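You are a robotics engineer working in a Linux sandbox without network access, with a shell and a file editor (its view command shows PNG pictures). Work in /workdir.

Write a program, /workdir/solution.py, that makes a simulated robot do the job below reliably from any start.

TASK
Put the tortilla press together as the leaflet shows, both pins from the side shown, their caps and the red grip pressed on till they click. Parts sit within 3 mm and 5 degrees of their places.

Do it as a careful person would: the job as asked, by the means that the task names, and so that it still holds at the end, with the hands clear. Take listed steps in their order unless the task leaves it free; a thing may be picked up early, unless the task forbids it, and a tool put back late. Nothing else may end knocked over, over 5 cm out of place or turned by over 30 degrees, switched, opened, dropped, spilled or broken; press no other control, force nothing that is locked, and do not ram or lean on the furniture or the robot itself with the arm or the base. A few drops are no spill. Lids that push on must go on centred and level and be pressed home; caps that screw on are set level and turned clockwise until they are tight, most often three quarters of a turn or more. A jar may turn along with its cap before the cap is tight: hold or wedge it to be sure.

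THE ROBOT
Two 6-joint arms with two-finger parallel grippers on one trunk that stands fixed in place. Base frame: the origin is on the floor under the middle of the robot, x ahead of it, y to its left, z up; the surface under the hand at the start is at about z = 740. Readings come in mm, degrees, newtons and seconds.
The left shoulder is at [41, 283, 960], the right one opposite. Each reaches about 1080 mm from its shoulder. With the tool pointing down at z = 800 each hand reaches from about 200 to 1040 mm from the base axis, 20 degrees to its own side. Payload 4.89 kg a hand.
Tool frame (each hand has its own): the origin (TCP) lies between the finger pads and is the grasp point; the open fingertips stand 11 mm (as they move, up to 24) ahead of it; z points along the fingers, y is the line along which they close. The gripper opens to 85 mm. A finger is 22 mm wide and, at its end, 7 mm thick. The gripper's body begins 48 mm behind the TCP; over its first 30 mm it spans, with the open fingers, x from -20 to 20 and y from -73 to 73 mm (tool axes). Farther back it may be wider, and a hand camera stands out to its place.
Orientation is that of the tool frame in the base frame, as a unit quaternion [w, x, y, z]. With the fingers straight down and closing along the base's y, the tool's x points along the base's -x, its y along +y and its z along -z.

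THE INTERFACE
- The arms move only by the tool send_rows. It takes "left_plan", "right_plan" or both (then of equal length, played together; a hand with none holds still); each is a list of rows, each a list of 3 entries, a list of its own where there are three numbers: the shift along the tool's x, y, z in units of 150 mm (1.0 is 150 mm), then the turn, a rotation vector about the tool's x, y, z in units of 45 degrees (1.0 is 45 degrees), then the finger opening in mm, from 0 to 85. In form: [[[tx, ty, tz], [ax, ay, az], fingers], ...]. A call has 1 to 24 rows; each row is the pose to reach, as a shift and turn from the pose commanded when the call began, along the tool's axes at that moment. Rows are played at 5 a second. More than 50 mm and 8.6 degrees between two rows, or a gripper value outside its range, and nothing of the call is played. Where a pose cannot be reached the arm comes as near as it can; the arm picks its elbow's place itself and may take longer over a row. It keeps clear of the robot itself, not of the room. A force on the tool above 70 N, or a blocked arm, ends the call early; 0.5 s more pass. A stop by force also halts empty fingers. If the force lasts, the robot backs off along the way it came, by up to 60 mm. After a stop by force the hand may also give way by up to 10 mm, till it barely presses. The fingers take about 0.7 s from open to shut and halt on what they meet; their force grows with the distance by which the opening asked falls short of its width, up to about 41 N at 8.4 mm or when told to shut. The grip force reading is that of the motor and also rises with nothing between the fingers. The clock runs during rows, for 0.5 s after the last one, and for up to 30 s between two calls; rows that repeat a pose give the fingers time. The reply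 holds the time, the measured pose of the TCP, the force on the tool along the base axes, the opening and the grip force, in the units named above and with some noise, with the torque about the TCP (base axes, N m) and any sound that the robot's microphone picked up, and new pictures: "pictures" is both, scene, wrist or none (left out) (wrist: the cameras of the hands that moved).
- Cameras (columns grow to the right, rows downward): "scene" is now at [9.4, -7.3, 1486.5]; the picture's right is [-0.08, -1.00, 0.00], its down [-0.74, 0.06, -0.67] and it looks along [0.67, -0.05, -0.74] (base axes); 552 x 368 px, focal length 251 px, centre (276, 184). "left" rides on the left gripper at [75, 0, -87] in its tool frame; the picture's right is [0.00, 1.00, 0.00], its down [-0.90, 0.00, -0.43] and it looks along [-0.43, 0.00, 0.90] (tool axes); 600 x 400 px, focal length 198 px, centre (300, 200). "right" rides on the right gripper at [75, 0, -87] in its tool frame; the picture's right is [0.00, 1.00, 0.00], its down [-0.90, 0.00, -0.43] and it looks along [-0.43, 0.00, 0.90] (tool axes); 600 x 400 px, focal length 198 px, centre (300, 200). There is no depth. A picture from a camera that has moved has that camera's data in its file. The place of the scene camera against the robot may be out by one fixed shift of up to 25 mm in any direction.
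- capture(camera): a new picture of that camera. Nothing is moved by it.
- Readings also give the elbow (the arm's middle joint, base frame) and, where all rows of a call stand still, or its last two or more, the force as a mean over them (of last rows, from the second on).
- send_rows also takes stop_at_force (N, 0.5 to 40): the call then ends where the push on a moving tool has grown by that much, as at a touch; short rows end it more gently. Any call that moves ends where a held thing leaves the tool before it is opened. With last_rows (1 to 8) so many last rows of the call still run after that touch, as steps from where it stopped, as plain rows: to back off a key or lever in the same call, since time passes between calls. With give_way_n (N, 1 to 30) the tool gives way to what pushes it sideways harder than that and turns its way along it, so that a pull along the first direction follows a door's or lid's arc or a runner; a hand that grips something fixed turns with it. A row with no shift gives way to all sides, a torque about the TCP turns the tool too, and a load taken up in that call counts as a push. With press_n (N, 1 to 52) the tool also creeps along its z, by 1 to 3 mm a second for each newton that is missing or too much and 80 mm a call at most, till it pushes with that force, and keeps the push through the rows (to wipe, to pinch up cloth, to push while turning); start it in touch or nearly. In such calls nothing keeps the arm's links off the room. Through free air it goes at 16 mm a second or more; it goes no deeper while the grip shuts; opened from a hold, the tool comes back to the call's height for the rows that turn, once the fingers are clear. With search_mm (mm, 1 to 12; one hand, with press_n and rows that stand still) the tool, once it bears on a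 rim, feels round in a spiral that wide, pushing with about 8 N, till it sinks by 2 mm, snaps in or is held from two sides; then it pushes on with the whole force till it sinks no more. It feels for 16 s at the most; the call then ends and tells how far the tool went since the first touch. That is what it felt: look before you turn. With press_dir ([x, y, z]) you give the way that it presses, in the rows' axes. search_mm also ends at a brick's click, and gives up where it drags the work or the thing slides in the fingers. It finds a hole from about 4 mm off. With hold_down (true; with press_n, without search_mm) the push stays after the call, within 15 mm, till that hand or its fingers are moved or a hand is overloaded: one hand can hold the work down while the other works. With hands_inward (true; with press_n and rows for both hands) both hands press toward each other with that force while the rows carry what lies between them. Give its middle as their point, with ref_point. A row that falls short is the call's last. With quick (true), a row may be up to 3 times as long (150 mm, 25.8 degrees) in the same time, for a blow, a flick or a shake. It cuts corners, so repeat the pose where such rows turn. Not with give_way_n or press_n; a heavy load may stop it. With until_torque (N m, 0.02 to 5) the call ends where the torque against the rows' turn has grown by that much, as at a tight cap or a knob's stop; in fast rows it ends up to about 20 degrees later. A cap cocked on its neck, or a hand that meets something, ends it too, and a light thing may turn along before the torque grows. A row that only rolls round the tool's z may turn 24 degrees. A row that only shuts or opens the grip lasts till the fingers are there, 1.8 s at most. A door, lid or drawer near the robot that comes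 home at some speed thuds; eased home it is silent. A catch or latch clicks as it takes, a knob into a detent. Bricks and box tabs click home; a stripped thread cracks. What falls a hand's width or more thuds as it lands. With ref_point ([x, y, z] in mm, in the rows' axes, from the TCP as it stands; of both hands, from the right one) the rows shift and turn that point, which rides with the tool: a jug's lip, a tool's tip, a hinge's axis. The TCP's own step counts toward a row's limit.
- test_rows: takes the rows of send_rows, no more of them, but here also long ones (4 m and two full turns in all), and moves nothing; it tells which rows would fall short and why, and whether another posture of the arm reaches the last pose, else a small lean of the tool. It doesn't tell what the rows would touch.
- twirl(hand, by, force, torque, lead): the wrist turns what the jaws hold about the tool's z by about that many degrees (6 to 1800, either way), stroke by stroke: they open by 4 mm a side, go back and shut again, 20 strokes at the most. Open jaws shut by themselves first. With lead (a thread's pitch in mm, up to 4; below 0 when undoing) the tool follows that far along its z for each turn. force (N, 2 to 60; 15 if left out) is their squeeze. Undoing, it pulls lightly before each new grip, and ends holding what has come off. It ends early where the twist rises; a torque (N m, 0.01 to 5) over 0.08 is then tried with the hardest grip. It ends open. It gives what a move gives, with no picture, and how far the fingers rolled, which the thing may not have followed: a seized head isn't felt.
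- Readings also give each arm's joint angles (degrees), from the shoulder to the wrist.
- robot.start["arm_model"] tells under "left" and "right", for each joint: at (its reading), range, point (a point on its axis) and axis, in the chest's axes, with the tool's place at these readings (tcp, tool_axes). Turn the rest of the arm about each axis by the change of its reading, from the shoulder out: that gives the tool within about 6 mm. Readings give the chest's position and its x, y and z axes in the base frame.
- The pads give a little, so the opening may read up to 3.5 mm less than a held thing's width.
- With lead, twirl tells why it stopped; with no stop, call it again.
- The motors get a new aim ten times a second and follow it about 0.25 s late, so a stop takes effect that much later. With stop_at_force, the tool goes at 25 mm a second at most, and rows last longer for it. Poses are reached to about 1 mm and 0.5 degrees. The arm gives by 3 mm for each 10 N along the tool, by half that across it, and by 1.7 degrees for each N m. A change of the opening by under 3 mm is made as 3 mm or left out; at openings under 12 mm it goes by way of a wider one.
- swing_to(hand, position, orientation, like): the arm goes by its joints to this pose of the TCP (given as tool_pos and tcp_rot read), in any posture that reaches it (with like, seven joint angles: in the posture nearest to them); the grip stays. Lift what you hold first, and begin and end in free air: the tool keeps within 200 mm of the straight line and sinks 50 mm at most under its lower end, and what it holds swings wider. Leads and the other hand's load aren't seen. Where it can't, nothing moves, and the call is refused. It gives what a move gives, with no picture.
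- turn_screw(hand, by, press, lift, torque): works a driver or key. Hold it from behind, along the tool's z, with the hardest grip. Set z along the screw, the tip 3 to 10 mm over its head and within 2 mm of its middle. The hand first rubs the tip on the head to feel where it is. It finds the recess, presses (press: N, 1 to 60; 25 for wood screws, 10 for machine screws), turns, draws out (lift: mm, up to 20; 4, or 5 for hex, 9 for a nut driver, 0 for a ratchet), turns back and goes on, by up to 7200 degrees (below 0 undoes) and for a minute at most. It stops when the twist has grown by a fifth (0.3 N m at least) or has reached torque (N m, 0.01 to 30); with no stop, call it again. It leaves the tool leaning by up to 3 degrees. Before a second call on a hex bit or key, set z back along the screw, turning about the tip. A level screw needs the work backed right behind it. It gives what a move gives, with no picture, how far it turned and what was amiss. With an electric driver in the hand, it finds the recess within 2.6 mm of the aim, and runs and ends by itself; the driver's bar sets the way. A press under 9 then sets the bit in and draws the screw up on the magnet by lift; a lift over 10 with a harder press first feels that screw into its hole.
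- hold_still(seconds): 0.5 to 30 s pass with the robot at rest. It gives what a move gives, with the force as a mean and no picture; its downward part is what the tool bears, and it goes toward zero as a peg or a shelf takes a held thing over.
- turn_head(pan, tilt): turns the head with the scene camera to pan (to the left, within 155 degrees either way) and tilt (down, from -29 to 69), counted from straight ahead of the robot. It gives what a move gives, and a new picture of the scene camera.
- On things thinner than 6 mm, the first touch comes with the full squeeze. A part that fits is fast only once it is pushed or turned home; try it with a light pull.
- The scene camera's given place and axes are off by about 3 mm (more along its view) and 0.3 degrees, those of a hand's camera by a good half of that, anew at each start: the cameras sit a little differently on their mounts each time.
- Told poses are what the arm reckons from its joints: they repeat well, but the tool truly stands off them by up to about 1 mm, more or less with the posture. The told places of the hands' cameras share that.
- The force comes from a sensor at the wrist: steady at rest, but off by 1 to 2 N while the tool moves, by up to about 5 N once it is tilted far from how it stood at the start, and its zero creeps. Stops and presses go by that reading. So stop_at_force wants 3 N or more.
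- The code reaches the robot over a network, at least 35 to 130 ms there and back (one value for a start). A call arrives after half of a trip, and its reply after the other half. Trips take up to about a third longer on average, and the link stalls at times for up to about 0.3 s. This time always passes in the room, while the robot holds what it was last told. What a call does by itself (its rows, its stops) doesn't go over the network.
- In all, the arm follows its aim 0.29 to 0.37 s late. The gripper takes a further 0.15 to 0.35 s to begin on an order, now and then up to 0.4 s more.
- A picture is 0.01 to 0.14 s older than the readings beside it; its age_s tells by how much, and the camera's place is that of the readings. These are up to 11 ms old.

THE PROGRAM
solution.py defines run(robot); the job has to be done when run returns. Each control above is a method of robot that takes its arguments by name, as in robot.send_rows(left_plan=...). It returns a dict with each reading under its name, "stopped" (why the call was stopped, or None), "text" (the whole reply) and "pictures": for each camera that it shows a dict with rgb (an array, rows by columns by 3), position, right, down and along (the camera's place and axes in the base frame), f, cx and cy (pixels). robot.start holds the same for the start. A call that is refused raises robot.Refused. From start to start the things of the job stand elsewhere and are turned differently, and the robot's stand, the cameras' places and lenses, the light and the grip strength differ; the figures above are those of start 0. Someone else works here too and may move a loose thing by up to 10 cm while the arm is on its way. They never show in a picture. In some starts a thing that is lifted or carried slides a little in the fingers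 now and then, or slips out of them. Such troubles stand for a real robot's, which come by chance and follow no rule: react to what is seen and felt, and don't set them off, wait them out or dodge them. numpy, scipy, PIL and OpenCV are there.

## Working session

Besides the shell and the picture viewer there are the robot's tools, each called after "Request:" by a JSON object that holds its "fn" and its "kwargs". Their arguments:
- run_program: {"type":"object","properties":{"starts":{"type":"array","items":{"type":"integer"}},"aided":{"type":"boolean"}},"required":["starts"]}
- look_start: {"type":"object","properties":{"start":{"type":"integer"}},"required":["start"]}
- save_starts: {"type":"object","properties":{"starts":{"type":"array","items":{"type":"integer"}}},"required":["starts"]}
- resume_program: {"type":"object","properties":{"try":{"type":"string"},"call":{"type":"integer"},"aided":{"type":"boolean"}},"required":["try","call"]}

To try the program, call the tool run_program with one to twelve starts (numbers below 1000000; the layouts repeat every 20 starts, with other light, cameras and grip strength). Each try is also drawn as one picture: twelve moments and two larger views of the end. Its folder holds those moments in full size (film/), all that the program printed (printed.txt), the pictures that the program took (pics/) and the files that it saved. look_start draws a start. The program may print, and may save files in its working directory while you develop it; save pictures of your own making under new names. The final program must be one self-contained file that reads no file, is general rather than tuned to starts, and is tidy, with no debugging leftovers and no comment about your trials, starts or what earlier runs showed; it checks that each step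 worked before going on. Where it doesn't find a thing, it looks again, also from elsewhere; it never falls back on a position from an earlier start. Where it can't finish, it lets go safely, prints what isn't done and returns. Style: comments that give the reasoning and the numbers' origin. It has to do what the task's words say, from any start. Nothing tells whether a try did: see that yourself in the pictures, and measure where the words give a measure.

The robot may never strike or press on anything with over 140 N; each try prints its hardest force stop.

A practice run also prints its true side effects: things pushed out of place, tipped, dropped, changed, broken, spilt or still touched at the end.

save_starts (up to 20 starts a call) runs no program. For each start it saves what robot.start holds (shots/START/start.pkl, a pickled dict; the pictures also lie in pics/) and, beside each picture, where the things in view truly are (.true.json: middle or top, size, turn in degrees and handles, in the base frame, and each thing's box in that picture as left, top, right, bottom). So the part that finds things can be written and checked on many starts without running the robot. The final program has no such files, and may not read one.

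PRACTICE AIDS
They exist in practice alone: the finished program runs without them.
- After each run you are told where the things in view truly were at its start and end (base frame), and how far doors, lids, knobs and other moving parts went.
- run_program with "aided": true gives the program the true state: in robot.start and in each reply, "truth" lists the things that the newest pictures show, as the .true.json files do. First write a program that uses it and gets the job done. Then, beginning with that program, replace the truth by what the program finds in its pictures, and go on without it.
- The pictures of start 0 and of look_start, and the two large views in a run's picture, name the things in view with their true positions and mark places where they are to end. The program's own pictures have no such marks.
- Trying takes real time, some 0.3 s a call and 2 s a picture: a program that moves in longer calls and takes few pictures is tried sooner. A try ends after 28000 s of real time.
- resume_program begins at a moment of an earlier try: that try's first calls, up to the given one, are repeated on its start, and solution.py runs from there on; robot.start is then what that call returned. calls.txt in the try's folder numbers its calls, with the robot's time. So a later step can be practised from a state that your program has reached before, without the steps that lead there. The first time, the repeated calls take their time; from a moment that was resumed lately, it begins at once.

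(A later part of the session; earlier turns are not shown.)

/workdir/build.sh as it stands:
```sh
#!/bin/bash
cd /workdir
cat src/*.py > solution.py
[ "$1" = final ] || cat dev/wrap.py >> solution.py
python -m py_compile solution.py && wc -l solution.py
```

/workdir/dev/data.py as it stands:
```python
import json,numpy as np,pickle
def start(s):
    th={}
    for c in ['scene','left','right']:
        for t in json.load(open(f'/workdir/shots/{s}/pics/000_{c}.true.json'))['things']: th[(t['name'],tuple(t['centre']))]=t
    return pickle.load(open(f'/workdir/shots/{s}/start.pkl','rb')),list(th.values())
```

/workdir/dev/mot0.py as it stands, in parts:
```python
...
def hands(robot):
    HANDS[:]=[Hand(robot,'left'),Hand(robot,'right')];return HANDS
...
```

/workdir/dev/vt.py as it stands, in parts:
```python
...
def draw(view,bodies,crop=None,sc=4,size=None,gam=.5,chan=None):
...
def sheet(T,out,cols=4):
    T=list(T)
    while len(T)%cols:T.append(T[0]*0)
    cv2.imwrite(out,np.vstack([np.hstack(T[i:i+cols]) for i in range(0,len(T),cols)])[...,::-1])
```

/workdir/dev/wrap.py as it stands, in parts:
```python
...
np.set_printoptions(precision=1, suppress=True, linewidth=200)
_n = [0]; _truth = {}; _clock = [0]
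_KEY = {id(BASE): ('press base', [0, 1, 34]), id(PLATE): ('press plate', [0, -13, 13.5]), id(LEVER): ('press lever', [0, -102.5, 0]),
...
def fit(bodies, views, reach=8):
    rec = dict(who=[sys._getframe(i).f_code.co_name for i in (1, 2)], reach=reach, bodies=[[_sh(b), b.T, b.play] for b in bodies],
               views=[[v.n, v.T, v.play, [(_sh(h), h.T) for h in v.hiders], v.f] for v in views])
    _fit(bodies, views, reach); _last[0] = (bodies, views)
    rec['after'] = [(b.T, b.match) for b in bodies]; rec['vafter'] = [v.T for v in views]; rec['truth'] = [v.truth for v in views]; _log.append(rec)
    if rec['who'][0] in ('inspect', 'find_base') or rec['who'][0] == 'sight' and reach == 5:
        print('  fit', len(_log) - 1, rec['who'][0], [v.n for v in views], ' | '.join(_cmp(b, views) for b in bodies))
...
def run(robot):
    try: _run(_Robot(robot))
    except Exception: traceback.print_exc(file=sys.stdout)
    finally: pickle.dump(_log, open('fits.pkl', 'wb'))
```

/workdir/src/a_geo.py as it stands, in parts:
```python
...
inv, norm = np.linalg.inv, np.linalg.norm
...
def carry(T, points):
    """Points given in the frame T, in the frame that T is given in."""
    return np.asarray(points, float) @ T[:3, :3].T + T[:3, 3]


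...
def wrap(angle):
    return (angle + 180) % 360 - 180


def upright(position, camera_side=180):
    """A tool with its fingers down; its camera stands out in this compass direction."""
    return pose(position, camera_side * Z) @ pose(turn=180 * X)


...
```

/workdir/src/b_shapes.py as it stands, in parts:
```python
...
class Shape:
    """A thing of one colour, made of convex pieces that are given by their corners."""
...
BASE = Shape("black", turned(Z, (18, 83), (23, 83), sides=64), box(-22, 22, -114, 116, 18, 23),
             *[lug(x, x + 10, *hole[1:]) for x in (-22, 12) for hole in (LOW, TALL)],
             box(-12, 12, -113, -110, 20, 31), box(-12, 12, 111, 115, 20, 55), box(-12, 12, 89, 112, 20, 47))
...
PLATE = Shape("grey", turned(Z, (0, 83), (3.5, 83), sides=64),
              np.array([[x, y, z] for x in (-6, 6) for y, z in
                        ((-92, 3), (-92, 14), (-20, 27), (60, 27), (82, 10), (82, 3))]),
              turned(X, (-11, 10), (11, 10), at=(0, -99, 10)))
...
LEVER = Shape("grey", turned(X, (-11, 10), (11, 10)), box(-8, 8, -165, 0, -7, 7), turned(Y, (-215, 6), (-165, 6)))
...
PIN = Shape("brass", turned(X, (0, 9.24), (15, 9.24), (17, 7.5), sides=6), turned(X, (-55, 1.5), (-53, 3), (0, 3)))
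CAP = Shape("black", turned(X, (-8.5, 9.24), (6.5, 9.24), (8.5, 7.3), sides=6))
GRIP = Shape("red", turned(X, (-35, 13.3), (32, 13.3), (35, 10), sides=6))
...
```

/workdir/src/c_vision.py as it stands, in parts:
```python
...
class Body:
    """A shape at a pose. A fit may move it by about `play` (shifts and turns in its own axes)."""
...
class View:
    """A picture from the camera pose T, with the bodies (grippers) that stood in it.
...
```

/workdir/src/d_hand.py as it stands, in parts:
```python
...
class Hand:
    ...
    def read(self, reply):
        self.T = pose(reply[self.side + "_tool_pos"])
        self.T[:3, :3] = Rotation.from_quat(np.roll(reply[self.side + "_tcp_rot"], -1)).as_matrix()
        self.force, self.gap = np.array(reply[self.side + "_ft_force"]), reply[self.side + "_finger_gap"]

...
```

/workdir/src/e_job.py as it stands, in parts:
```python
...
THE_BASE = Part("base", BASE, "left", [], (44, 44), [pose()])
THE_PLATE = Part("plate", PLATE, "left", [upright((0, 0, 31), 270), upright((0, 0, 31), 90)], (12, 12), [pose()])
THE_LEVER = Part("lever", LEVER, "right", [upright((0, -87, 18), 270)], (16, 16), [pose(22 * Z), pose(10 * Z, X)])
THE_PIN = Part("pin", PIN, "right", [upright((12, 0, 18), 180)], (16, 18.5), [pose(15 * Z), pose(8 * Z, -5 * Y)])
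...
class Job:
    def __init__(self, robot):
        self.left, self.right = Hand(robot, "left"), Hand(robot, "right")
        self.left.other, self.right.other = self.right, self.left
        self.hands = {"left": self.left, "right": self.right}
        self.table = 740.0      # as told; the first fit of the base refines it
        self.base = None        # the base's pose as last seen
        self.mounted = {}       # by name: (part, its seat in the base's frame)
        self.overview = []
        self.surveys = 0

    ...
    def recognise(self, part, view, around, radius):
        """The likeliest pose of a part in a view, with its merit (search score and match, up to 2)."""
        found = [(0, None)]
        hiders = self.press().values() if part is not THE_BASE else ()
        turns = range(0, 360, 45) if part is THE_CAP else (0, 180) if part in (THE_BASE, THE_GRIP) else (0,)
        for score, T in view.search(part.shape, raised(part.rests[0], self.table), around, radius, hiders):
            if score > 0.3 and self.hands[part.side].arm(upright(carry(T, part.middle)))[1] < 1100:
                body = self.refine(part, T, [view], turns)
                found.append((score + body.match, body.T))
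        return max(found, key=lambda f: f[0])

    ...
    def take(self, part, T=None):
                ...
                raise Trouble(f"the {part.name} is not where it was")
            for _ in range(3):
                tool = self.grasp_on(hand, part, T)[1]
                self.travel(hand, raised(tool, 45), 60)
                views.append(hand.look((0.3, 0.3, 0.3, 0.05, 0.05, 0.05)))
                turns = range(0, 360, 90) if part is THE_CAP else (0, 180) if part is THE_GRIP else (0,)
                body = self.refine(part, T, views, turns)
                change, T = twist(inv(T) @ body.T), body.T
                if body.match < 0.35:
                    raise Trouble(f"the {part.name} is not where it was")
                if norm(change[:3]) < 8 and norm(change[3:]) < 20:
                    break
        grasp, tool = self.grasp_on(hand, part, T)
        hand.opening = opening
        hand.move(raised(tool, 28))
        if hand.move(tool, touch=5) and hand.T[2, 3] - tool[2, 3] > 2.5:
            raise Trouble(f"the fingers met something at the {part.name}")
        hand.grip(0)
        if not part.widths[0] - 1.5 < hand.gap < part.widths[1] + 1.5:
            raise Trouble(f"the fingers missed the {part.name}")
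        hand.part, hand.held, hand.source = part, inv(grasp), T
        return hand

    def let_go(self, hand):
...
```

```bash
cd /workdir && cut -c1-330 runs/012_start0/printed.txt
```

```text
== cameras
  mount left 0.86 [ 75.2  -0.4 -84.7]
  mount right 0.83 [ 76.    0.2 -87. ]
== survey
== base
  recognise 5 1.08 base 0.00 e [-0.3  0.5 -0.2] 0.3 t0
  recognise 6 1.50 base 0.00 e [-0.9 -1.   0.1] 0.3 t0
  fit 6 find_base [3, 4, 5, 6] base 0.77 e [-0.7 -0.5 -1. ] 0.4 t0
  fit 7 find_base [3, 4, 5, 6] base 0.53 e [-2.4 -0.8 -0.9] -179.6 t0
  refine 8 [7] base 0.96 e [-0.1 -0.5 -1.3] 0.2 t0 [96 76]
   29s place_base r [623.9 -58.2 771.7] F [ 0.1 -0.2  0.2] gap 65.9  
   31s place_base r [623.8 -57.9 771.8] F [-0.3  0.8  0.3] gap 44.1  
   35s place_base r [438.  -11.8 771.3] F [ 0.4 -0.3 -0.2] gap 29.2 stopped in row 17 (right hand): the held thing left the tool; the commanded pose is now the measured one 
base: stopped in row 17 (right hand): the held thing left the tool; the commanded pose is now the measured one
== base
  recognise 11 1.31 base 0.00 e [-0.1  0.5 -0.2] -0.8 t0
  fit 16 find_base [8, 9, 10, 11] base 0.65 e [-0.2  0.4 -0.3] -0.7 t0
  fit 17 find_base [8, 9, 10, 11] base 0.53 e [-1.9  0.4 -0.2] 179.0 t0
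  refine 18 [12] base 0.88 e [-0.2  0.3 -0.9] -0.5 t0 [88 70]
   62s place_base r [486.8 -15.9 771.7] F [ 0.9 -0.4  0.4] gap 65.9  
   64s place_base r [486.8 -15.4 771.8] F [-1.  -0.7  0. ] gap 44.1  
   69s place_base r [438.8  -2.6 771.7] F [ 0.8  0.2 -0.5] gap 66.7  
  fit 20 inspect [13, 14] base 0.94 e [ 0.6 -0.1 -1.2] 0.2 t0
== plate
  recognise 8 1.55 plate 0.00 e [-12.8   8.9  -1. ] -98.3 t0
  recognise 10 1.82 plate 0.00 e [ 1.9 -0.9 -1.8] 1.5 t0
  recognise 15 1.83 plate 0.00 e [ 1.  -0.1 -0.8] -0.3 t0
  refine 24 [15, 16] plate 0.40 e [ 1.  -0.1 -0.8] -0.3 t0 [39]
   92s take l [720.  227.2 784.8] F [-0.7 -0.3  0.9] gap 28.1 TOUCH 
plate: the fingers met something at the plate
== plate
  recognise 17 1.42 plate 0.00 e [-6.8  1.8 -0.1] -57.4 t0
  recognise 19 1.70 plate 0.00 e [ 3.4 -0.7 -1.7] 4.7 t0
  recognise 20 1.58 plate 0.00 e [ 3.7  1.2 -1.3] 6.1 t0
  recognise 21 1.80 plate 0.00 e [ 1.8 -0.9 -0.8] 2.6 t0
  refine 30 [21, 22] plate 0.88 e [ 1.1 -0.9 -0.6] -0.2 t0 [87]
   125s take l [760.8 180.8 770.5] F [-1.2  0.3  2. ] gap 28.1  
   127s take l [760.7 180.8 771. ] F [-1.5 -0.1  4.1] gap 12.1  
  fit 32 sight [23] plate 0.78 e [ 0.8 -0.5 -0.3] 0.0 t1 | base 0.86 e [ 0.4 -0.  -1.6] 0.1 t0
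  slid [-0.4  0.1  5.2  0.1 -1.5  0. ] gap 12.1
   135s lay_in l [544.3  -4.6 798.6] F [ 0.4 -0.2 -3.1] gap 12.1 TOUCH 
   137s let_go l [544.3  -4.6 798.6] F [-0.2  0.   0.2] gap 24.6  
  fit 33 inspect [24, 25] base 0.87 e [ 1.1  0.1 -1.5] 0.2 t0 | plate 0.91 e [ 0.7 -0.5 -0.5] 0.3 t0
  faults plate [ 0.9 -0.5  0.7  0.6 -0.5  0.4]
== pin 1
  recognise 20 1.18 pin 0.00 e [-0.  -1.9 -0.2] 1.2 t90
  recognise 26 1.36 pin 0.00 e [ 4.9 -2.9 -8.8] -2.9 t90
  refine 46 [26, 27] pin 0.79 e [-0.1 -1.1  0.1] 0.1 t90 [78 68]
  refine 48 [26, 27, 28] pin 0.76 e [ 0.  -1.1  0.1] 0.0 t90 [75 70]
   162s take r [ 833.  -294.3  773.2] F [-0.5 -0.2 -0.4] gap 34.3  
   165s take r [ 833.  -294.3  773.2] F [-0.7  0.1 -0.3] gap 18.3  
  fit 51 sight [29, 30] pin 0.86 e [-0.1 -2.5 -2.1] 12.1 t90 | base 0.47 e [-0.4  0.5 -0.8] 0.6 t0 | plate 0.77 e [ 1.9 -1.1  0.2] -0.9 t0
  slid [-1.8  0.1  1.8 -0.1 -0.1  0. ] gap 18.3
   182s slide_in r [444.4 -35.8 791.2] F [ 1.1 -3.6 -0.6] gap 18.3  
   184s let_go r [444.7 -35.  791.4] F [ 0.1 -0.5 -0.3] gap 30.8  
== cap 1
  recognise 19 1.58 cap 0.00 e [ 1.1 -0.5 -0.3] 7.0 t90
  recognise 31 1.52 cap 0.00 e [ 0.6 -0.3 -0.4] -0.4 t90
  refine 76 [31, 32] cap 0.98 e [ 0.2 -0.4  0.5] -0.1 t90 [98 56 86 57]
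   205s take l [546.6 324.7 766.5] F [ 0.  -0.1  0.6] gap 34.3  
   207s take l [546.7 324.7 766.6] F [-0.4 -0.3  0.5] gap 18.3  
   214s cap r [444.  -65.6 778.7] F [ 0.3 -0.5  3.4] gap 0.0 TOUCH 
  fit 85 sight [33, 34] cap 0.69 e [-0.  -2.  -0.6] -179.2 t90 | base 0.37 e [-0.1 -1.5 -2.9] -0.1 t0 | plate 0.77 e [ 1.1 -2.8  0.9] 0.9 t0 | pin 0.71 e [-0.4 -3.3 -0.3] -83.3 t90
  slid [-2.   0.   2.   0.2  1.6  0. ] gap 18.3
   222s slide_in l [445.1  34.6 791. ] F [ 0.1  3.6 -0.2] gap 18.3  
   224s let_go l [444.7  33.5 791. ] F [0.3 0.3 0. ] gap 30.0  
   235s cap l [446.7  63.5 776.9] F [ 0.2 -0.3  1.1] gap 0.0 TOUCH 
   236s squeeze l [446.7  63.4 777. ] F [0.3 2.1 0.8] gap 0.0 r [444.1 -65.9 778.6] F [-0.1 -2.   3.1] gap 0.0  
   237s squeeze l [446.7  63.1 777. ] F [0.1 8.3 0.8] gap 0.0 r [444.4 -65.6 778.8] F [-0.6 -8.2  3.7] gap 0.0  
   238s squeeze l [446.9  63.1 776.9] F [ 0.4 11.8  0.6] gap 0.0 r [443.8 -65.4 779. ] F [  0.1 -12.3   3.2] gap 0.0  
   239s squeeze l [447.2  62.7 777. ] F [ 0.6 17.4  0.5] gap 0.0 r [444.5 -65.8 779.4] F [ -0.2 -17.1   3.2] gap 0.0  
   240s squeeze l [447.4  62.4 777. ] F [ 0.7 21.8  0.6] gap 0.0 r [444.3 -65.3 778.9] F [  0.  -21.7   3.2] gap 0.0  
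   242s squeeze l [447.7  62.2 777. ] F [ 0.5 25.5  0.6] gap 0.0 r [443.9 -65.2 779.2] F [  0.6 -26.5   3.1] gap 0.0  
   243s squeeze l [447.3  61.6 777.1] F [ 0.6 28.5  0.6] gap 0.0 r [444.1 -65.1 779.5] F [ -0.1 -32.7   2.9] gap 0.0  ['heard: snap']
   245s squeeze l [446.8  71.2 776.3] F [ 0.8 -1.3  0.4] gap 0.0 r [444.2 -73.9 778.9] F [0.5 1.8 2.5] gap 0.0  
== centre plate
  fit 86 inspect [35, 36] base 0.70 e [ 0.8  0.1 -1.3] 0.0 t0 | plate 0.92 e [ 0.3  0.3 -0.6] -0.8 t0 | pin 0.69 e [-0.5 -0.9 -2.9] -78.7 t90 | cap 0.78 e [ 0.3  0.4 -2.8] -152.2 t90
  faults plate [-1.2 -0.5  0.2  1.4 -0.5  0.1]
== lever
  recognise 18 0.89 lever 0.00 e [ 18.6 -11.7 -13.8] -1.4 t90
  recognise 19 0.83 lever 0.00 e [378.4 423.7 -14.1] 103.0 t90
  recognise 20 1.10 lever 0.00 e [-0.  -8.2 -0.3] 0.0 t90
  recognise 37 0.92 lever 0.00 e [  8.3   3.4 -14.2] -1.6 t90
  refine 103 [37, 38] lever 0.56 e [ 0.1  0.3 -2.3] -0.6 t90 [55 55]
  refine 105 [37, 38, 39] lever 0.56 e [ 0.7  0.4 -3.8] -0.7 t90 [56 55]
   278s take r [ 586.9 -300.6  776.1] F [-0.3 -0.3  0.1] gap 32.4  
   280s take r [ 586.7 -301.7  775.9] F [ 0.  -0.4 -0.4] gap 16.0  
  fit 109 sight [40] lever 0.73 e [ 1.7  0.2 -0.4] -0.0 t90 | base 0.68 e [ 0.2  0.1 -1. ] 0.1 t0 | plate 0.95 e [0.5 0.2 0.1] -0.7 t0 | pin 0.82 e [-0.1 -1.  -1.3] -78.9 t90 | cap 0.80 e [ 0.4  0.4 -1.1] -152.1 t90
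  slid [-1.3  0.5 -3.4  0.2  1.6 -0.3] gap 16.0
   286s lay_in r [557.8  -5.5 829. ] F [-0.5  0.1 -2.4] gap 16.0 TOUCH 
  fit 115 sight [41] lever 0.73 e [8.4 0.2 3.5] -0.3 t93 | base 0.64 e [ 0.4  0.1 -0.9] 0.1 t0 | plate 0.97 e [0.6 0.2 0.3] -0.7 t0 | pin 0.87 e [-0.1 -1.  -1. ] -78.5 t90 | cap 0.81 e [ 0.5  0.2 -0.9] -149.9 t90
  slid [-8.4  0.7 -6.1  0.1  1.8  0.1] gap 16.0
   291s lay_in r [550.4  -4.1 812.1] F [ 0.3 -0.2  0. ] gap 16.0 TOUCH 
   293s let_go r [550.4  -4.1 812.1] F [ 0.5 -0.5  0.2] gap 28.1  
  fit 116 inspect [42, 43] base 0.69 e [ 1.2  0.2 -0.8] 0.1 t0 | plate 0.96 e [0.5 0.5 0. ] -0.7 t0 | pin 0.87 e [-0.1 -0.7 -0.7] -78.8 t90 | cap 0.80 e [ 0.5  0.4 -0.8] -141.9 t90 | lever 0.65 e [ 1.7  0.4 -0.8] 0.2 t91
  faults lever [ 0.2 -7.  -0.2 -0.2 -7.   0.1]
   306s take r [552.7  -3.4 814.5] F [ 0.4 -0.1  0.1] gap 32.0  
   308s take r [552.7  -3.4 814.6] F [ 0.5 -0.2  0. ] gap 16.0  
  fit 120 sight [44] lever 0.71 e [ 3.  -0.3 -7.7] -0.1 t91 | base 0.69 e [ 0.5  0.1 -0.8] 0.0 t0 | plate 0.97 e [0.7 0.3 0.2] -0.6 t0 | pin 0.85 e [ 0.1 -0.8 -0.7] -78.7 t90 | cap 0.82 e [ 0.7  0.2 -0.6] -133.9 t90
  slid [-2.1 -0.4  8.9 -0.1  5.1  0.2] gap 16.0
   313s lay_in r [555.9  -4.  818.6] F [ 0.3  0.  -1.1] gap 16.0  
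   315s let_go r [555.9  -3.9 818.7] F [-0.1  0.2  0. ] gap 28.5  
  fit 121 inspect [45, 46] base 0.62 e [ 0.7  0.3 -0.6] 0.0 t0 | plate 0.96 e [0.3 0.4 0.2] -0.2 t0 | pin 0.82 e [-0.2 -0.7 -0.7] -78.8 t90 | cap 0.78 e [ 0.4  0.4 -0.6] -132.9 t90 | lever 0.69 e [ 1.   0.6 -2.4] 0.3 t90
  faults lever [ 0.2  0.7 -2.2 -0.9  0.7 -1.4]
== pin 2
  recognise 20 1.18 pin 0.00 e [-0.  -1.9 -0.2] 1.2 t90
  recognise 47 1.37 pin 0.00 e [ 3.5 -1.8 -8.7] -0.7 t90
  refine 132 [47, 48] pin 0.72 e [ 0.5 -0.8 -0.4] 2.0 t90 [72 68]
   338s take r [ 783.7 -287.   772.4] F [ 0.  -0.3  0. ] gap 34.7  
   340s take r [ 783.7 -287.   772.5] F [-0.3 -0.2  0.1] gap 17.9  
  fit 135 sight [49, 50] pin 0.87 e [ 0.1 -1.3 -0.6] 96.0 t91 | base 0.46 e [ 1.   0.7 -0.4] -0.4 t0 | plate 0.91 e [-0.9  0.2  0.2] -0.1 t0 | pin 0.89 e [ 0.5  0.3 -0.5] -78.8 t90 | cap 0.99 e [ 0.7  0.7 -0.3] -133.0 t90 | lever 0.61 e [ 0.2  0.3 -1.4] 0.6 t90
  slid [-0.1  0.2 -1.1 -0.1 -1.4 -0. ] gap 17.9
   356s slide_in r [644.8 -39.5 813.1] F [-0.2 -0.7 -0.1] gap 17.9  
   358s let_go r [644.8 -39.5 813.1] F [-0.1 -1.1 -0.5] gap 30.4  
== cap 2
  recognise 19 1.58 cap 0.00 e [ 1.1 -0.5 -0.3] 7.0 t90
  recognise 51 0.00 
cap 2: the cap is not where it was
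== cap 2
  recognise 54 1.52 cap 0.00 e [ 0.8 -1.8 -0.3] -9.8 t90
  recognise 56 1.48 cap 0.00 e [ 1.  -0.7 -0.4] -1.3 t90
  refine 168 [56, 57] cap 0.90 e [ 0.5 -0.7  0.5] -0.6 t90 [90 58 81 59]
   404s take l [775.6 414.8 766.1] F [0.3 0.  1. ] gap 34.3  
   407s take l [775.6 414.8 766.2] F [ 0.3 -0.4  1.1] gap 18.3  
   414s cap r [644.7 -68.5 803.5] F [0.7 0.  3.1] gap 0.0 TOUCH 
  fit 177 sight [58, 59] cap 1.00 e [ 0.3 -0.9 -0.8] -2.5 t90 | base 0.35 e [-0.4 -0.5 -0.8] -0.3 t0 | plate 0.90 e [-1.4 -1.5  0.5] -1.3 t0 | pin 0.80 e [ 0.7 -2.6  1. ] -79.4 t90 | cap 0.92 e [-1.2 -1.2 -1.3] -114.5 t90 | lever 0.61 e [-0.4 -1.8 -1.8] 0.2 t90 | pin 0.78 e [ 0.1 -1.8 -0.7] 89.3 t90
  slid [-1.2  0.1  1.1  0.   0.5  0. ] gap 18.3
   424s slide_in l [645.5  31.9 814.7] F [0.4 2.2 0. ] gap 18.3  
   426s let_go l [645.7  31.7 815.7] F [ 0.2 -0.3  0.6] gap 30.0  
   437s cap l [645.5  60.9 802.9] F [ 0.7 -0.2  0.9] gap 0.0 TOUCH 
   438s squeeze l [645.5  60.8 802.9] F [1.2 1.6 0.7] gap 0.0 r [644.8 -68.8 803.5] F [ 0.2 -2.1  2.7] gap 0.0  
   439s squeeze l [645.5  60.6 802.9] F [0.6 7.  0.7] gap 0.0 r [645.  -68.5 803.7] F [-0.8 -7.3  2.7] gap 0.0  
   440s squeeze l [645.6  60.5 803.1] F [ 0.3 10.   0.7] gap 0.0 r [645.3 -68.3 804.1] F [ -1.5 -10.3   3.1] gap 0.0  
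   441s squeeze l [645.9  60.4 803.1] F [ 0.7 13.2  0.6] gap 0.0 r [645.2 -68.2 804.3] F [  0.2 -13.8   2.4] gap 0.0  
   442s squeeze l [645.9  59.4 803.6] F [-0.4 16.9  1.3] gap 0.0 r [645.1 -68.1 804.1] F [ -1.2 -18.6   4.2] gap 0.0  ['heard: snap']
   444s squeeze l [645.6  69.2 803. ] F [ 0.6 -1.4  1. ] gap 0.0 r [644.4 -76.4 803.1] F [1.5 1.2 2.8] gap 0.0  
== grip
  recognise 53 1.41 grip 0.00 e [-1.5 -1.2 -0.8] -1.5 t90
  recognise 55 1.83 grip 0.00 e [-0.7 -0.9 -1.1] -0.9 t90
  recognise 60 1.87 grip 0.00 e [ 0.7 -0.8 -1.7] -0.6 t90
  refine 184 [60, 61] grip 0.99 e [ 0.5 -0.8 -0.9] -0.6 t90 [99 92]
   464s take r [ 781.3 -375.5  769.5] F [ 0.5 -0.1  0.4] gap 42.5  
   466s take r [ 781.3 -375.4  769.7] F [0.3 0.  1.1] gap 25.4  
  fit 191 sight [62, 63] grip 0.82 e [ 0.4  0.1 -0.2] -83.4 t89 | base 0.35 e [ 0.6  0.6 -1.7] -0.2 t0 | plate 0.85 e [ 2.5 -1.2 -0.1] -0.4 t0 | pin 0.72 e [0.1 0.3 0.4] -77.1 t90 | cap 0.00 e [ 0.3 -0.3 -0.5] -107.3 t90 | lever 0.67 e [ 1.4  0.5 -1.1] 0.2 t90 | pin 0.96 e [ 0.7 -0.4  0.4] 88.8 t90 | cap 0.00 e [-0.7 -1.7 -0.2] 
  slid [ 0.1  0.4 -1.2  0.1  0.8  0.2] gap 25.4
   483s slide_in r [440.7  -2.3 813. ] F [-5.9  0.4  0.5] gap 26.5  
   486s let_go r [440.6  -2.2 813.1] F [-0.1  0.4 -0.2] gap 38.6  
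   493s grip l [676.5  -5.3 805.6] F [3.3 0.  0.7] gap 0.0  
   503s grip r [393.5  -0.2 815.6] F [-1.8 -0.5 -0.2] gap 0.0 TOUCH 
   504s squeeze l [676.4  -5.4 805.8] F [ 4.1 -0.7  0.5] gap 0.0 r [393.6  -0.3 815.6] F [-3.8 -0.5  0.1] gap 0.0  
   505s squeeze l [676.3  -5.4 806. ] F [10.6 -2.1  1.2] gap 0.0 r [393.8  -0.6 815.5] F [-9.  -0.2  0.6] gap 0.0  
   506s squeeze l [676.2  -5.3 806. ] F [13.1 -2.9  0.9] gap 0.0 r [394.   -0.6 815.5] F [-12.8   0.1   1.1] gap 0.0  
   507s squeeze l [676.   -5.3 806.1] F [18.1 -3.6  1. ] gap 0.0 r [394.2  -0.7 815.4] F [-16.1   0.    1.4] gap 0.0  
   508s squeeze l [676.   -5.4 806.4] F [21.4 -4.7  0.9] gap 0.0 r [394.7  -0.3 815.6] F [-19.3   0.5   2.6] gap 0.0  
   509s squeeze l [675.9  -5.4 806.4] F [24.2 -2.5  1.2] gap 0.0 r [394.9  -0.6 815.4] F [-24.2   0.5   3.2] gap 0.0  
   510s squeeze l [675.8  -5.4 806.5] F [30.1 -3.8  1.2] gap 0.0 r [395.2  -0.3 815.3] F [-27.6  -0.1   4.2] gap 0.0  
   511s squeeze l [675.7  -5.2 806.6] F [32.4 -4.7  1.5] gap 0.0 r [395.9  -0.6 815.7] F [-28.6   0.4   5.9] gap 0.0  ['heard: snap']
   513s squeeze l [684.7  -6.1 806. ] F [ 0.3 -0.7  1. ] gap 0.0 r [384.7  -0.1 815.5] F [ 0.4 -0.1 -0.7] gap 0.0  
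== centre lever
  fit 192 inspect [64, 65] base 0.66 e [ 0.9  0.2 -0.9] 0.2 t0 | plate 0.97 e [ 0.4 -0.8 -0.1] -0.1 t0 | pin 0.81 e [-0.2 -1.1 -0.3] -73.6 t90 | cap 0.77 e [ 0.   0.1 -1.2] -102.9 t90 | lever 0.65 e [ 0.6  0.4 -2.1] -0.2 t90 | pin 0.94 e [ 1.3 -0.8 -2.3] 88.9 t90 | cap 0.91 e [ 0.8  0.2 -1.2] -104.9 t90 | grip 0.99 e [ 0.1 -0.3 
  faults lever [-1.8  1.1 -1.3 -0.5  1.1 -1.2]
```

View /workdir/runs/012_start0/film.png

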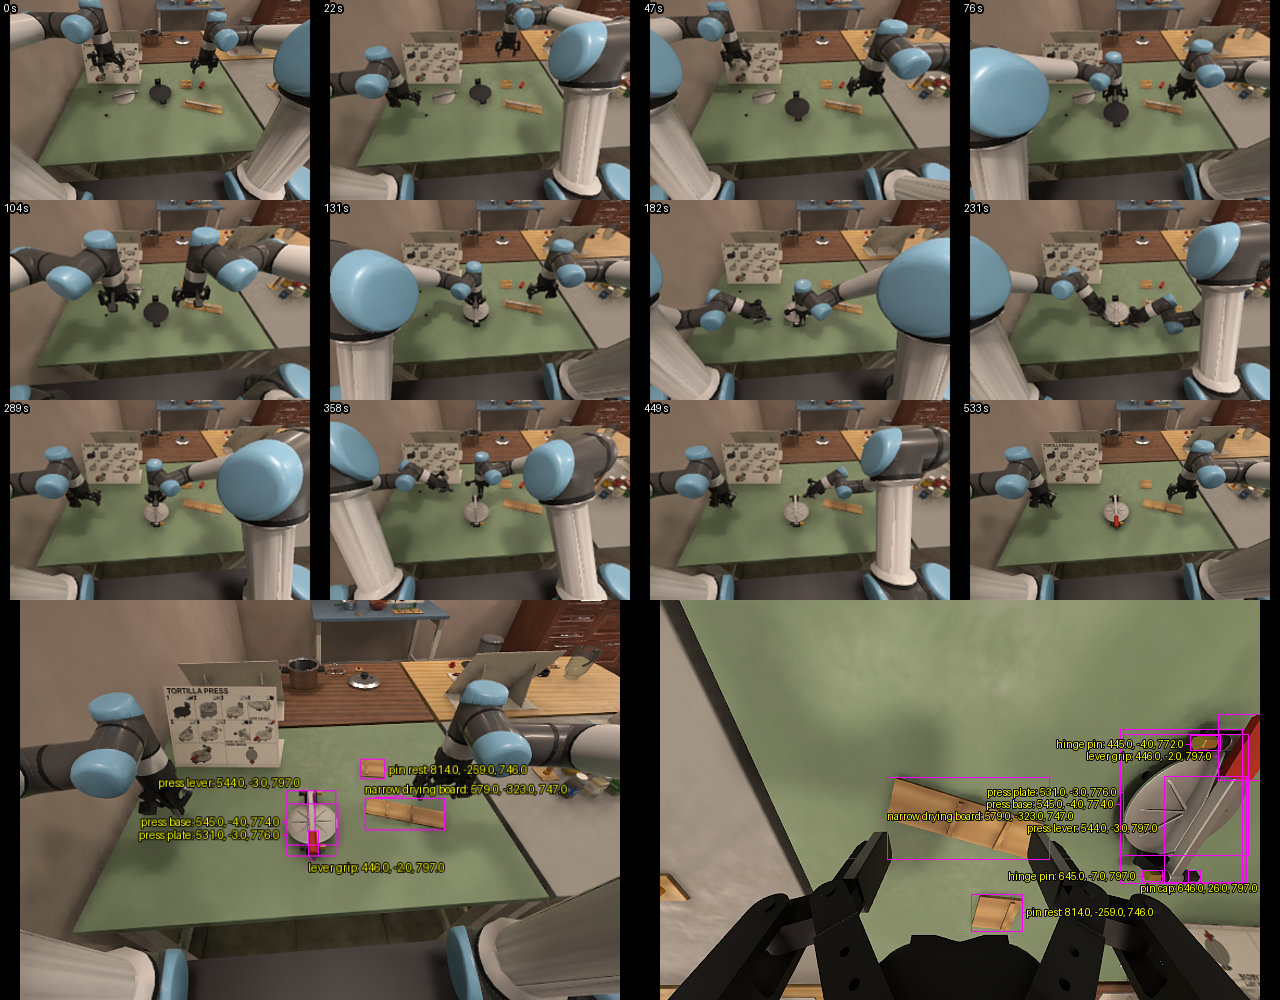

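```bash
cd /workdir && ls runs/012_start0 | grep -v '^v0' ; ls runs/012_start0/pics | head -5; ls runs/012_start0/pics | wc -l; ls runs/012_start0/film; head -c 1500 runs/012_start0/calls.txt; stat -c '%y %n' runs/012_start0/v001.png runs/012_start0/v065.png runs/012_start0/film.png; du -sh runs/012_start0; df -h . | tail -1; cat runs/012_start0/pics/$(ls runs/012_start0/pics | grep json | sed -n 10p) | head -c 1500
```

```text
calls.txt
film
film.png
fits.pkl
pics
printed.txt
solution.py
000_left.json
000_left.png
000_right.json
000_right.png
000_scene.json
136
00_0s.png
01_22s.png
02_47s.png
03_76s.png
04_104s.png
05_131s.png
06_182s.png
07_231s.png
08_289s.png
09_358s.png
10_449s.png
11_533s.png
1 2.9 s send_rows
2 3.0 s capture
3 5.9 s send_rows
4 6.0 s capture
5 8.6 s send_rows
6 11.2 s send_rows
7 11.3 s capture
8 11.4 s capture
9 14.2 s send_rows
10 16.9 s send_rows
11 16.9 s capture
12 17.1 s capture
13 22.0 s send_rows
14 24.7 s send_rows
15 24.8 s capture
16 26.2 s send_rows
17 28.9 s send_rows
18 30.9 s send_rows
19 34.8 s send_rows
20 36.3 s send_rows
21 40.2 s send_rows
22 42.3 s send_rows
23 44.4 s send_rows
24 44.5 s capture
25 44.6 s capture
26 47.3 s send_rows
27 50.0 s send_rows
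28 50.1 s capture
29 50.2 s capture
30 54.5 s send_rows
31 57.8 s send_rows
32 57.9 s capture
33 59.3 s send_rows
34 62.0 s send_rows
35 64.1 s send_rows
36 66.2 s send_rows
37 69.1 s send_rows
38 73.0 s send_rows
39 76.1 s send_rows
40 76.2 s capture
41 78.3 s send_rows
42 78.4 s capture
43 80.0 s send_rows
44 83.7 s send_rows
45 83.8 s capture
46 88.6 s send_rows
47 88.7 s capture
48 90.0 s send_rows
49 91.5 s send_rows
50 96.2 s send_rows
51 97.7 s send_rows
52 100.6 s send_rows
53 103.5 s send_rows
54 103.6 s capture
55 103.7 s capture
56 106.5 s send_rows
57 109.2 s send_rows
58 109.2 s capture
59 109.4 s capture
60 112.1 s send_rows
61 115.7 s send_rows
62 115.8 s capture
63 120.8 s send_rows
64 120.9 s capture
65 122.7 s send_rows
66 124.7 s send_rows
67 126.8 s send_rows
68 131.3 s send_rows
69 131.4 s capture
70 132.7 s send_rows
71 134.7 s send_rows
72 136.6 s send_rows
73 138.1 s send_rows
74 139.6 s send_rows
75 141.1 s send_rows
76 141.2 s capture
77 143.1 s send_r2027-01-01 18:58:23.667356315 +0000 runs/012_start0/v001.png
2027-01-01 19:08:32.059381976 +0000 runs/012_start0/v065.png
1970-01-01 00:00:00.000000000 +0000 runs/012_start0/film.png
43M	runs/012_start0
/dev/vda        252G  1.7G   80G   3% /
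{"position": [550.1, -68.7, 957.9], "right": [-0.124, 0.9922, 0.002], "down": [0.8969, 0.1113, 0.4279], "along": [0.4244, 0.0548, -0.9038], "f": 197.5, "cx": 300.0, "cy": 200.0, "age_s": 0.043}
```

```bash
cd /workdir && cat > dev/rp.py <<'EOF'
# replay of recorded fits: exec after vt.py
SH={'press base':BASE,'press plate':PLATE,'press lever':LEVER,'hinge pin':PIN,'pin cap':CAP,'lever grip':GRIP}
C0={'press base':[0,1,34],'press plate':[0,-13,13.5],'press lever':[0,-102.5,0],'hinge pin':[-19,0,0],'pin cap':[0,0,0],'lever grip':[0,0,0]}
def rundir(r):
    return glob.glob('/workdir/runs/%03d_*'%r)[0] if isinstance(r,int) else r
_F={}
def fits(r):
    if r not in _F: _F[r]=pickle.load(open(rundir(r)+'/fits.pkl','rb'))
    return _F[r]
def shp(s): return SH[s] if isinstance(s,str) else Shape(s[0],*s[1])
def pic(r,n,f): return dict(rgb=cv2.imread(rundir(r)+'/v%03d.png'%n)[...,::-1].copy(),f=f,cx=300.,cy=200.)
def load(r,k,after=False):
    rec=fits(r)[k]
    views=[View(pic(r,n,f),rec['vafter'][i] if after else T,[Body(shp(s),H) for s,H in hid],play) for i,(n,T,play,hid,f) in enumerate(rec['views'])]
    bodies=[Body(shp(s),rec['after'][i][0] if after else T,play) for i,(s,T,play) in enumerate(rec['bodies'])]
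    for b,(s,_,_) in zip(bodies,rec['bodies']): b.name=s
    for v,t,w in zip(views,rec['truth'],rec['views']): v.truth=t; v.n=w[0]
    return bodies,views
def err(b,views):
    c=carry(b.T,C0[b.name]); ts=[t for v in views for t in v.truth if t['name']==b.name]
    if not ts: return np.full(3,np.nan),None
    t=min(ts[::-1],key=lambda t:norm(c-t['centre'])); return c-t['centre'],t
EOF
cat > tmp/show.py <<'EOF'
exec(open('/workdir/dev/vt.py').read()); exec(open('/workdir/dev/rp.py').read())
# usage: show.py out cols size run:fit[:full] ...
out,cols,size=sys.argv[1],int(sys.argv[2]),int(sys.argv[3]);T=[]
for a in sys.argv[4:]:
    p=a.split(':');b,v=load(int(p[0]),int(p[1]),True)
    for w in v:
        im=draw(w,b,crop=np.array((0,-100,600,500)) if 'full' in p else None,size=size)
        im=cv2.resize(im,(size,size));cv2.putText(im,a+' v%d'%w.n,(4,14),0,.45,(255,255,255));T.append(im)
sheet(T,out,cols)
EOF
python tmp/show.py tmp/o.png 3 520 12:109 12:115 12:120; python - <<'EOF'
exec(open('/workdir/dev/vt.py').read()); exec(open('/workdir/dev/rp.py').read())
for k in (105,109,115,116,120,121):
    b,v=load(12,k,True)
    for t in v[-1].truth:
        if 'lever'==t['name'][-5:]: print(k,t)
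EOF
```

```text
105 {'name': 'press lever', 'centre': [581.0, -316.0, 762.0], 'size': [22.0, 20.0, 225.0], 'yaw': -19.0, 'tilt': 90, 'foot_top_z': [752.0, 772.0]}
109 {'name': 'press lever', 'centre': [543.0, -4.0, 828.0], 'size': [22.0, 20.0, 225.0], 'yaw': -91.0, 'tilt': 90, 'foot_top_z': [818.0, 838.0]}
115 {'name': 'press lever', 'centre': [541.0, -3.0, 824.0], 'size': [22.0, 20.0, 225.0], 'yaw': -91.0, 'tilt': 93, 'foot_top_z': [808.0, 841.0]}
116 {'name': 'press lever', 'centre': [535.0, -4.0, 797.0], 'size': [22.0, 20.0, 225.0], 'yaw': -91.0, 'tilt': 91, 'foot_top_z': [784.0, 810.0]}
120 {'name': 'press lever', 'centre': [541.0, -4.0, 824.0], 'size': [22.0, 20.0, 225.0], 'yaw': -91.0, 'tilt': 91, 'foot_top_z': [812.0, 837.0]}
121 {'name': 'press lever', 'centre': [543.0, -4.0, 797.0], 'size': [22.0, 20.0, 225.0], 'yaw': -91.0, 'tilt': 90, 'foot_top_z': [787.0, 807.0]}
```

View /workdir/tmp/o.png

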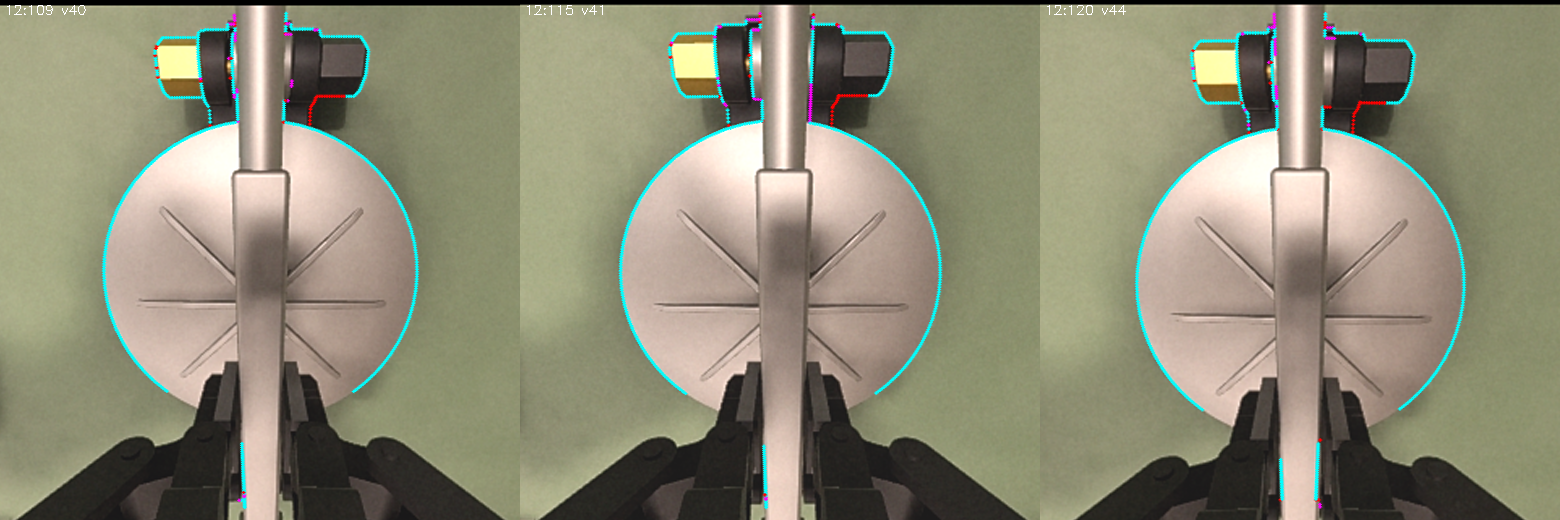

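```bash
cd /workdir && python - <<'EOF'
exec(open('/workdir/dev/vt.py').read())
def arm(p,o):
    x,y=np.array(p[:2])-(60,420*o);s=np.hypot(x,y);return np.degrees(np.arctan2(y,x)+o*np.arcsin(134/s)),s
for s in range(20):
    st,th=start(s);row=[]
    for t in th:
        n=t['name']
        if n=='press lever':
            a,r=arm(t['centre'],-1);row.append('lever yaw %d wrist90 %d r%d'%(t['yaw'],wrap(t['yaw']+90-180-a),r))
        if n=='press plate':
            a,r=arm(t['centre'],1);row.append('plate yaw %d wrist270 %d'%(t['yaw'],wrap(t['yaw']+270-180-a)))
    print(s,sorted(set(row)))
EOF
python tmp/show.py tmp/o.png 4 400 12:32 12:51 12:85 12:135 12:191 12:192
```

```text
0 ['lever yaw -19 wrist90 -105 r531', 'plate yaw 17 wrist270 113']
1 ['lever yaw -10 wrist90 -91 r495', 'plate yaw 62 wrist270 160']
2 ['lever yaw 6 wrist90 -84 r627', 'plate yaw -101 wrist270 -6']
3 ['lever yaw 19 wrist90 -62 r510', 'plate yaw -29 wrist270 70']
4 ['lever yaw 19 wrist90 -65 r556', 'plate yaw 100 wrist270 -161']
5 ['lever yaw -25 wrist90 -107 r453', 'plate yaw -165 wrist270 -64']
6 ['lever yaw 18 wrist90 -72 r449', 'plate yaw -161 wrist270 -66']
7 ['lever yaw 3 wrist90 -81 r448', 'plate yaw -106 wrist270 -4']
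8 ['lever yaw -19 wrist90 -109 r517', 'plate yaw -27 wrist270 69']
9 ['lever yaw -6 wrist90 -87 r590', 'plate yaw -82 wrist270 14']
10 ['lever yaw 13 wrist90 -79 r529', 'plate yaw -43 wrist270 55']
11 ['lever yaw 21 wrist90 -72 r504', 'plate yaw -165 wrist270 -71']
12 ['lever yaw -26 wrist90 -112 r547', 'plate yaw 0 wrist270 101']
13 ['lever yaw -9 wrist90 -96 r493', 'plate yaw 39 wrist270 138']
14 ['lever yaw 34 wrist90 -66 r504', 'plate yaw 87 wrist270 174']
15 ['lever yaw -11 wrist90 -95 r423', 'plate yaw 92 wrist270 -170']
16 ['lever yaw -29 wrist90 -125 r437', 'plate yaw 101 wrist270 -157']
17 ['lever yaw -1 wrist90 -83 r445', 'plate yaw 155 wrist270 -102']
18 ['lever yaw 17 wrist90 -75 r540', 'plate yaw -13 wrist270 84']
19 ['lever yaw -17 wrist90 -99 r500', 'plate yaw -53 wrist270 54']
```

View /workdir/tmp/o.png

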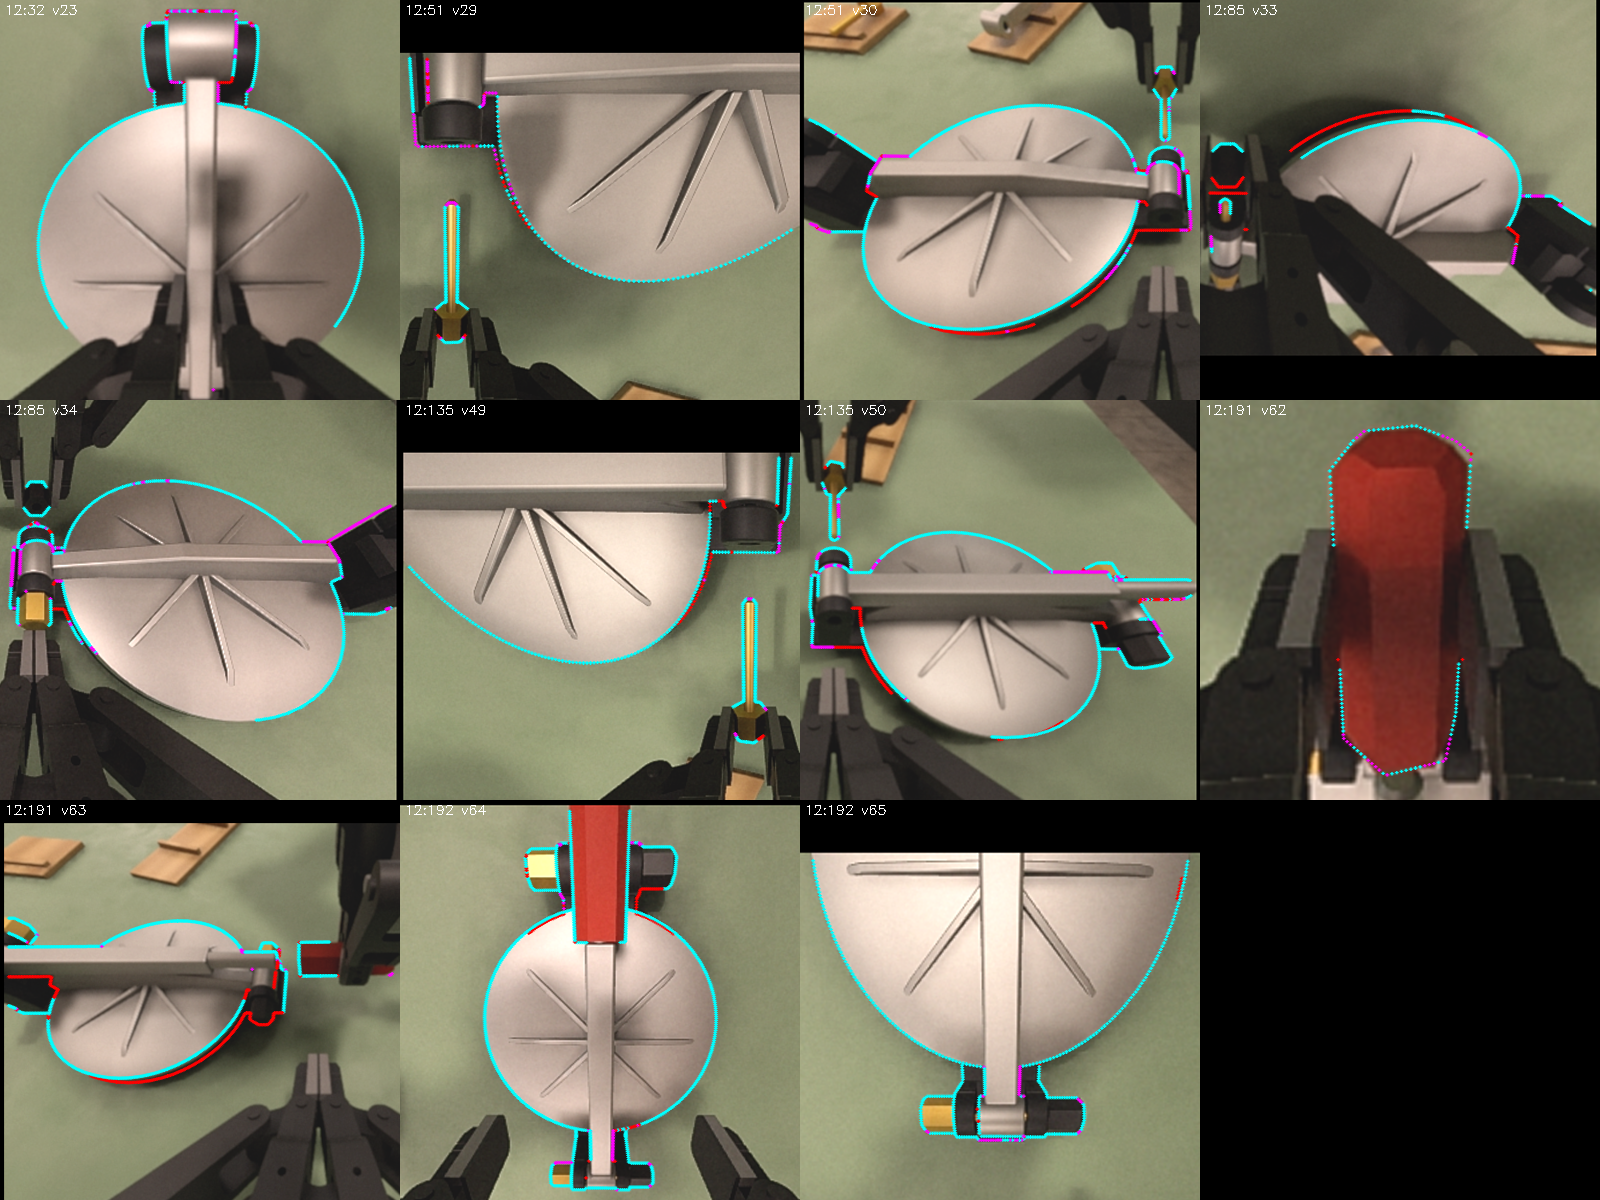

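```bash
cd /workdir && python - <<'EOF'
import re
p='src/e_job.py';s=open(p).read()
s=s.replace('[upright((0, 0, 31), 270), upright((0, 0, 31), 90)]','[upright((0, 0, 31), 270)]')
s=s.replace('[upright((0, -87, 18), 270)]','[upright((0, -87, 18), 90)]')
s=s.replace("""        self.overview = []
        for ahead""","""        self.overview, self.emptied = [], []
        for ahead""")
s=s.replace("""            if score > 0.3 and self.hands[part.side].arm(upright(carry(T, part.middle)))[1] < 1100:
""","""            middle = carry(T, part.middle)
            if view in self.overview and any(norm(middle - place) < 25 for place in self.emptied):
                continue
            if score > 0.3 and self.hands[part.side].arm(upright(middle))[1] < 1100:
""")
s=s.replace("""                if body.match < 0.35:
                    raise""","""                fit([Body(part.shape, T), check := Body(part.shape, T, (1, 1, 0.3, 0.1, 0.1, 1))][1:], views[-1:], 3)
                print("  last view %.2f" % check.match)
                if min(body.match, check.match) < 0.35:
                    raise""")
s=s.replace("""        hand.part, hand.held, hand.source = part, inv(grasp), T
""","""        hand.part, hand.held, hand.source = part, inv(grasp), T
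        self.emptied.append(carry(T, part.middle))
""")
open(p,'w').write(s)
p='dev/wrap.py';s=open(p).read()
s=s.replace("_n = [0];","""_out = open('log.txt', 'w'); _print = print
def print(*a, **k):
    _print(*a, file=_out, flush=True)
    if a and not str(a[0]).startswith((' ', '==')): _print('%.0fs' % _clock[0], *a)
_n = [0];""")
s=s.replace("except Exception: traceback.print_exc(file=sys.stdout)","except Exception: print(traceback.format_exc())")
open(p,'w').write(s)
EOF
./build.sh
```

```text
965 solution.py
```

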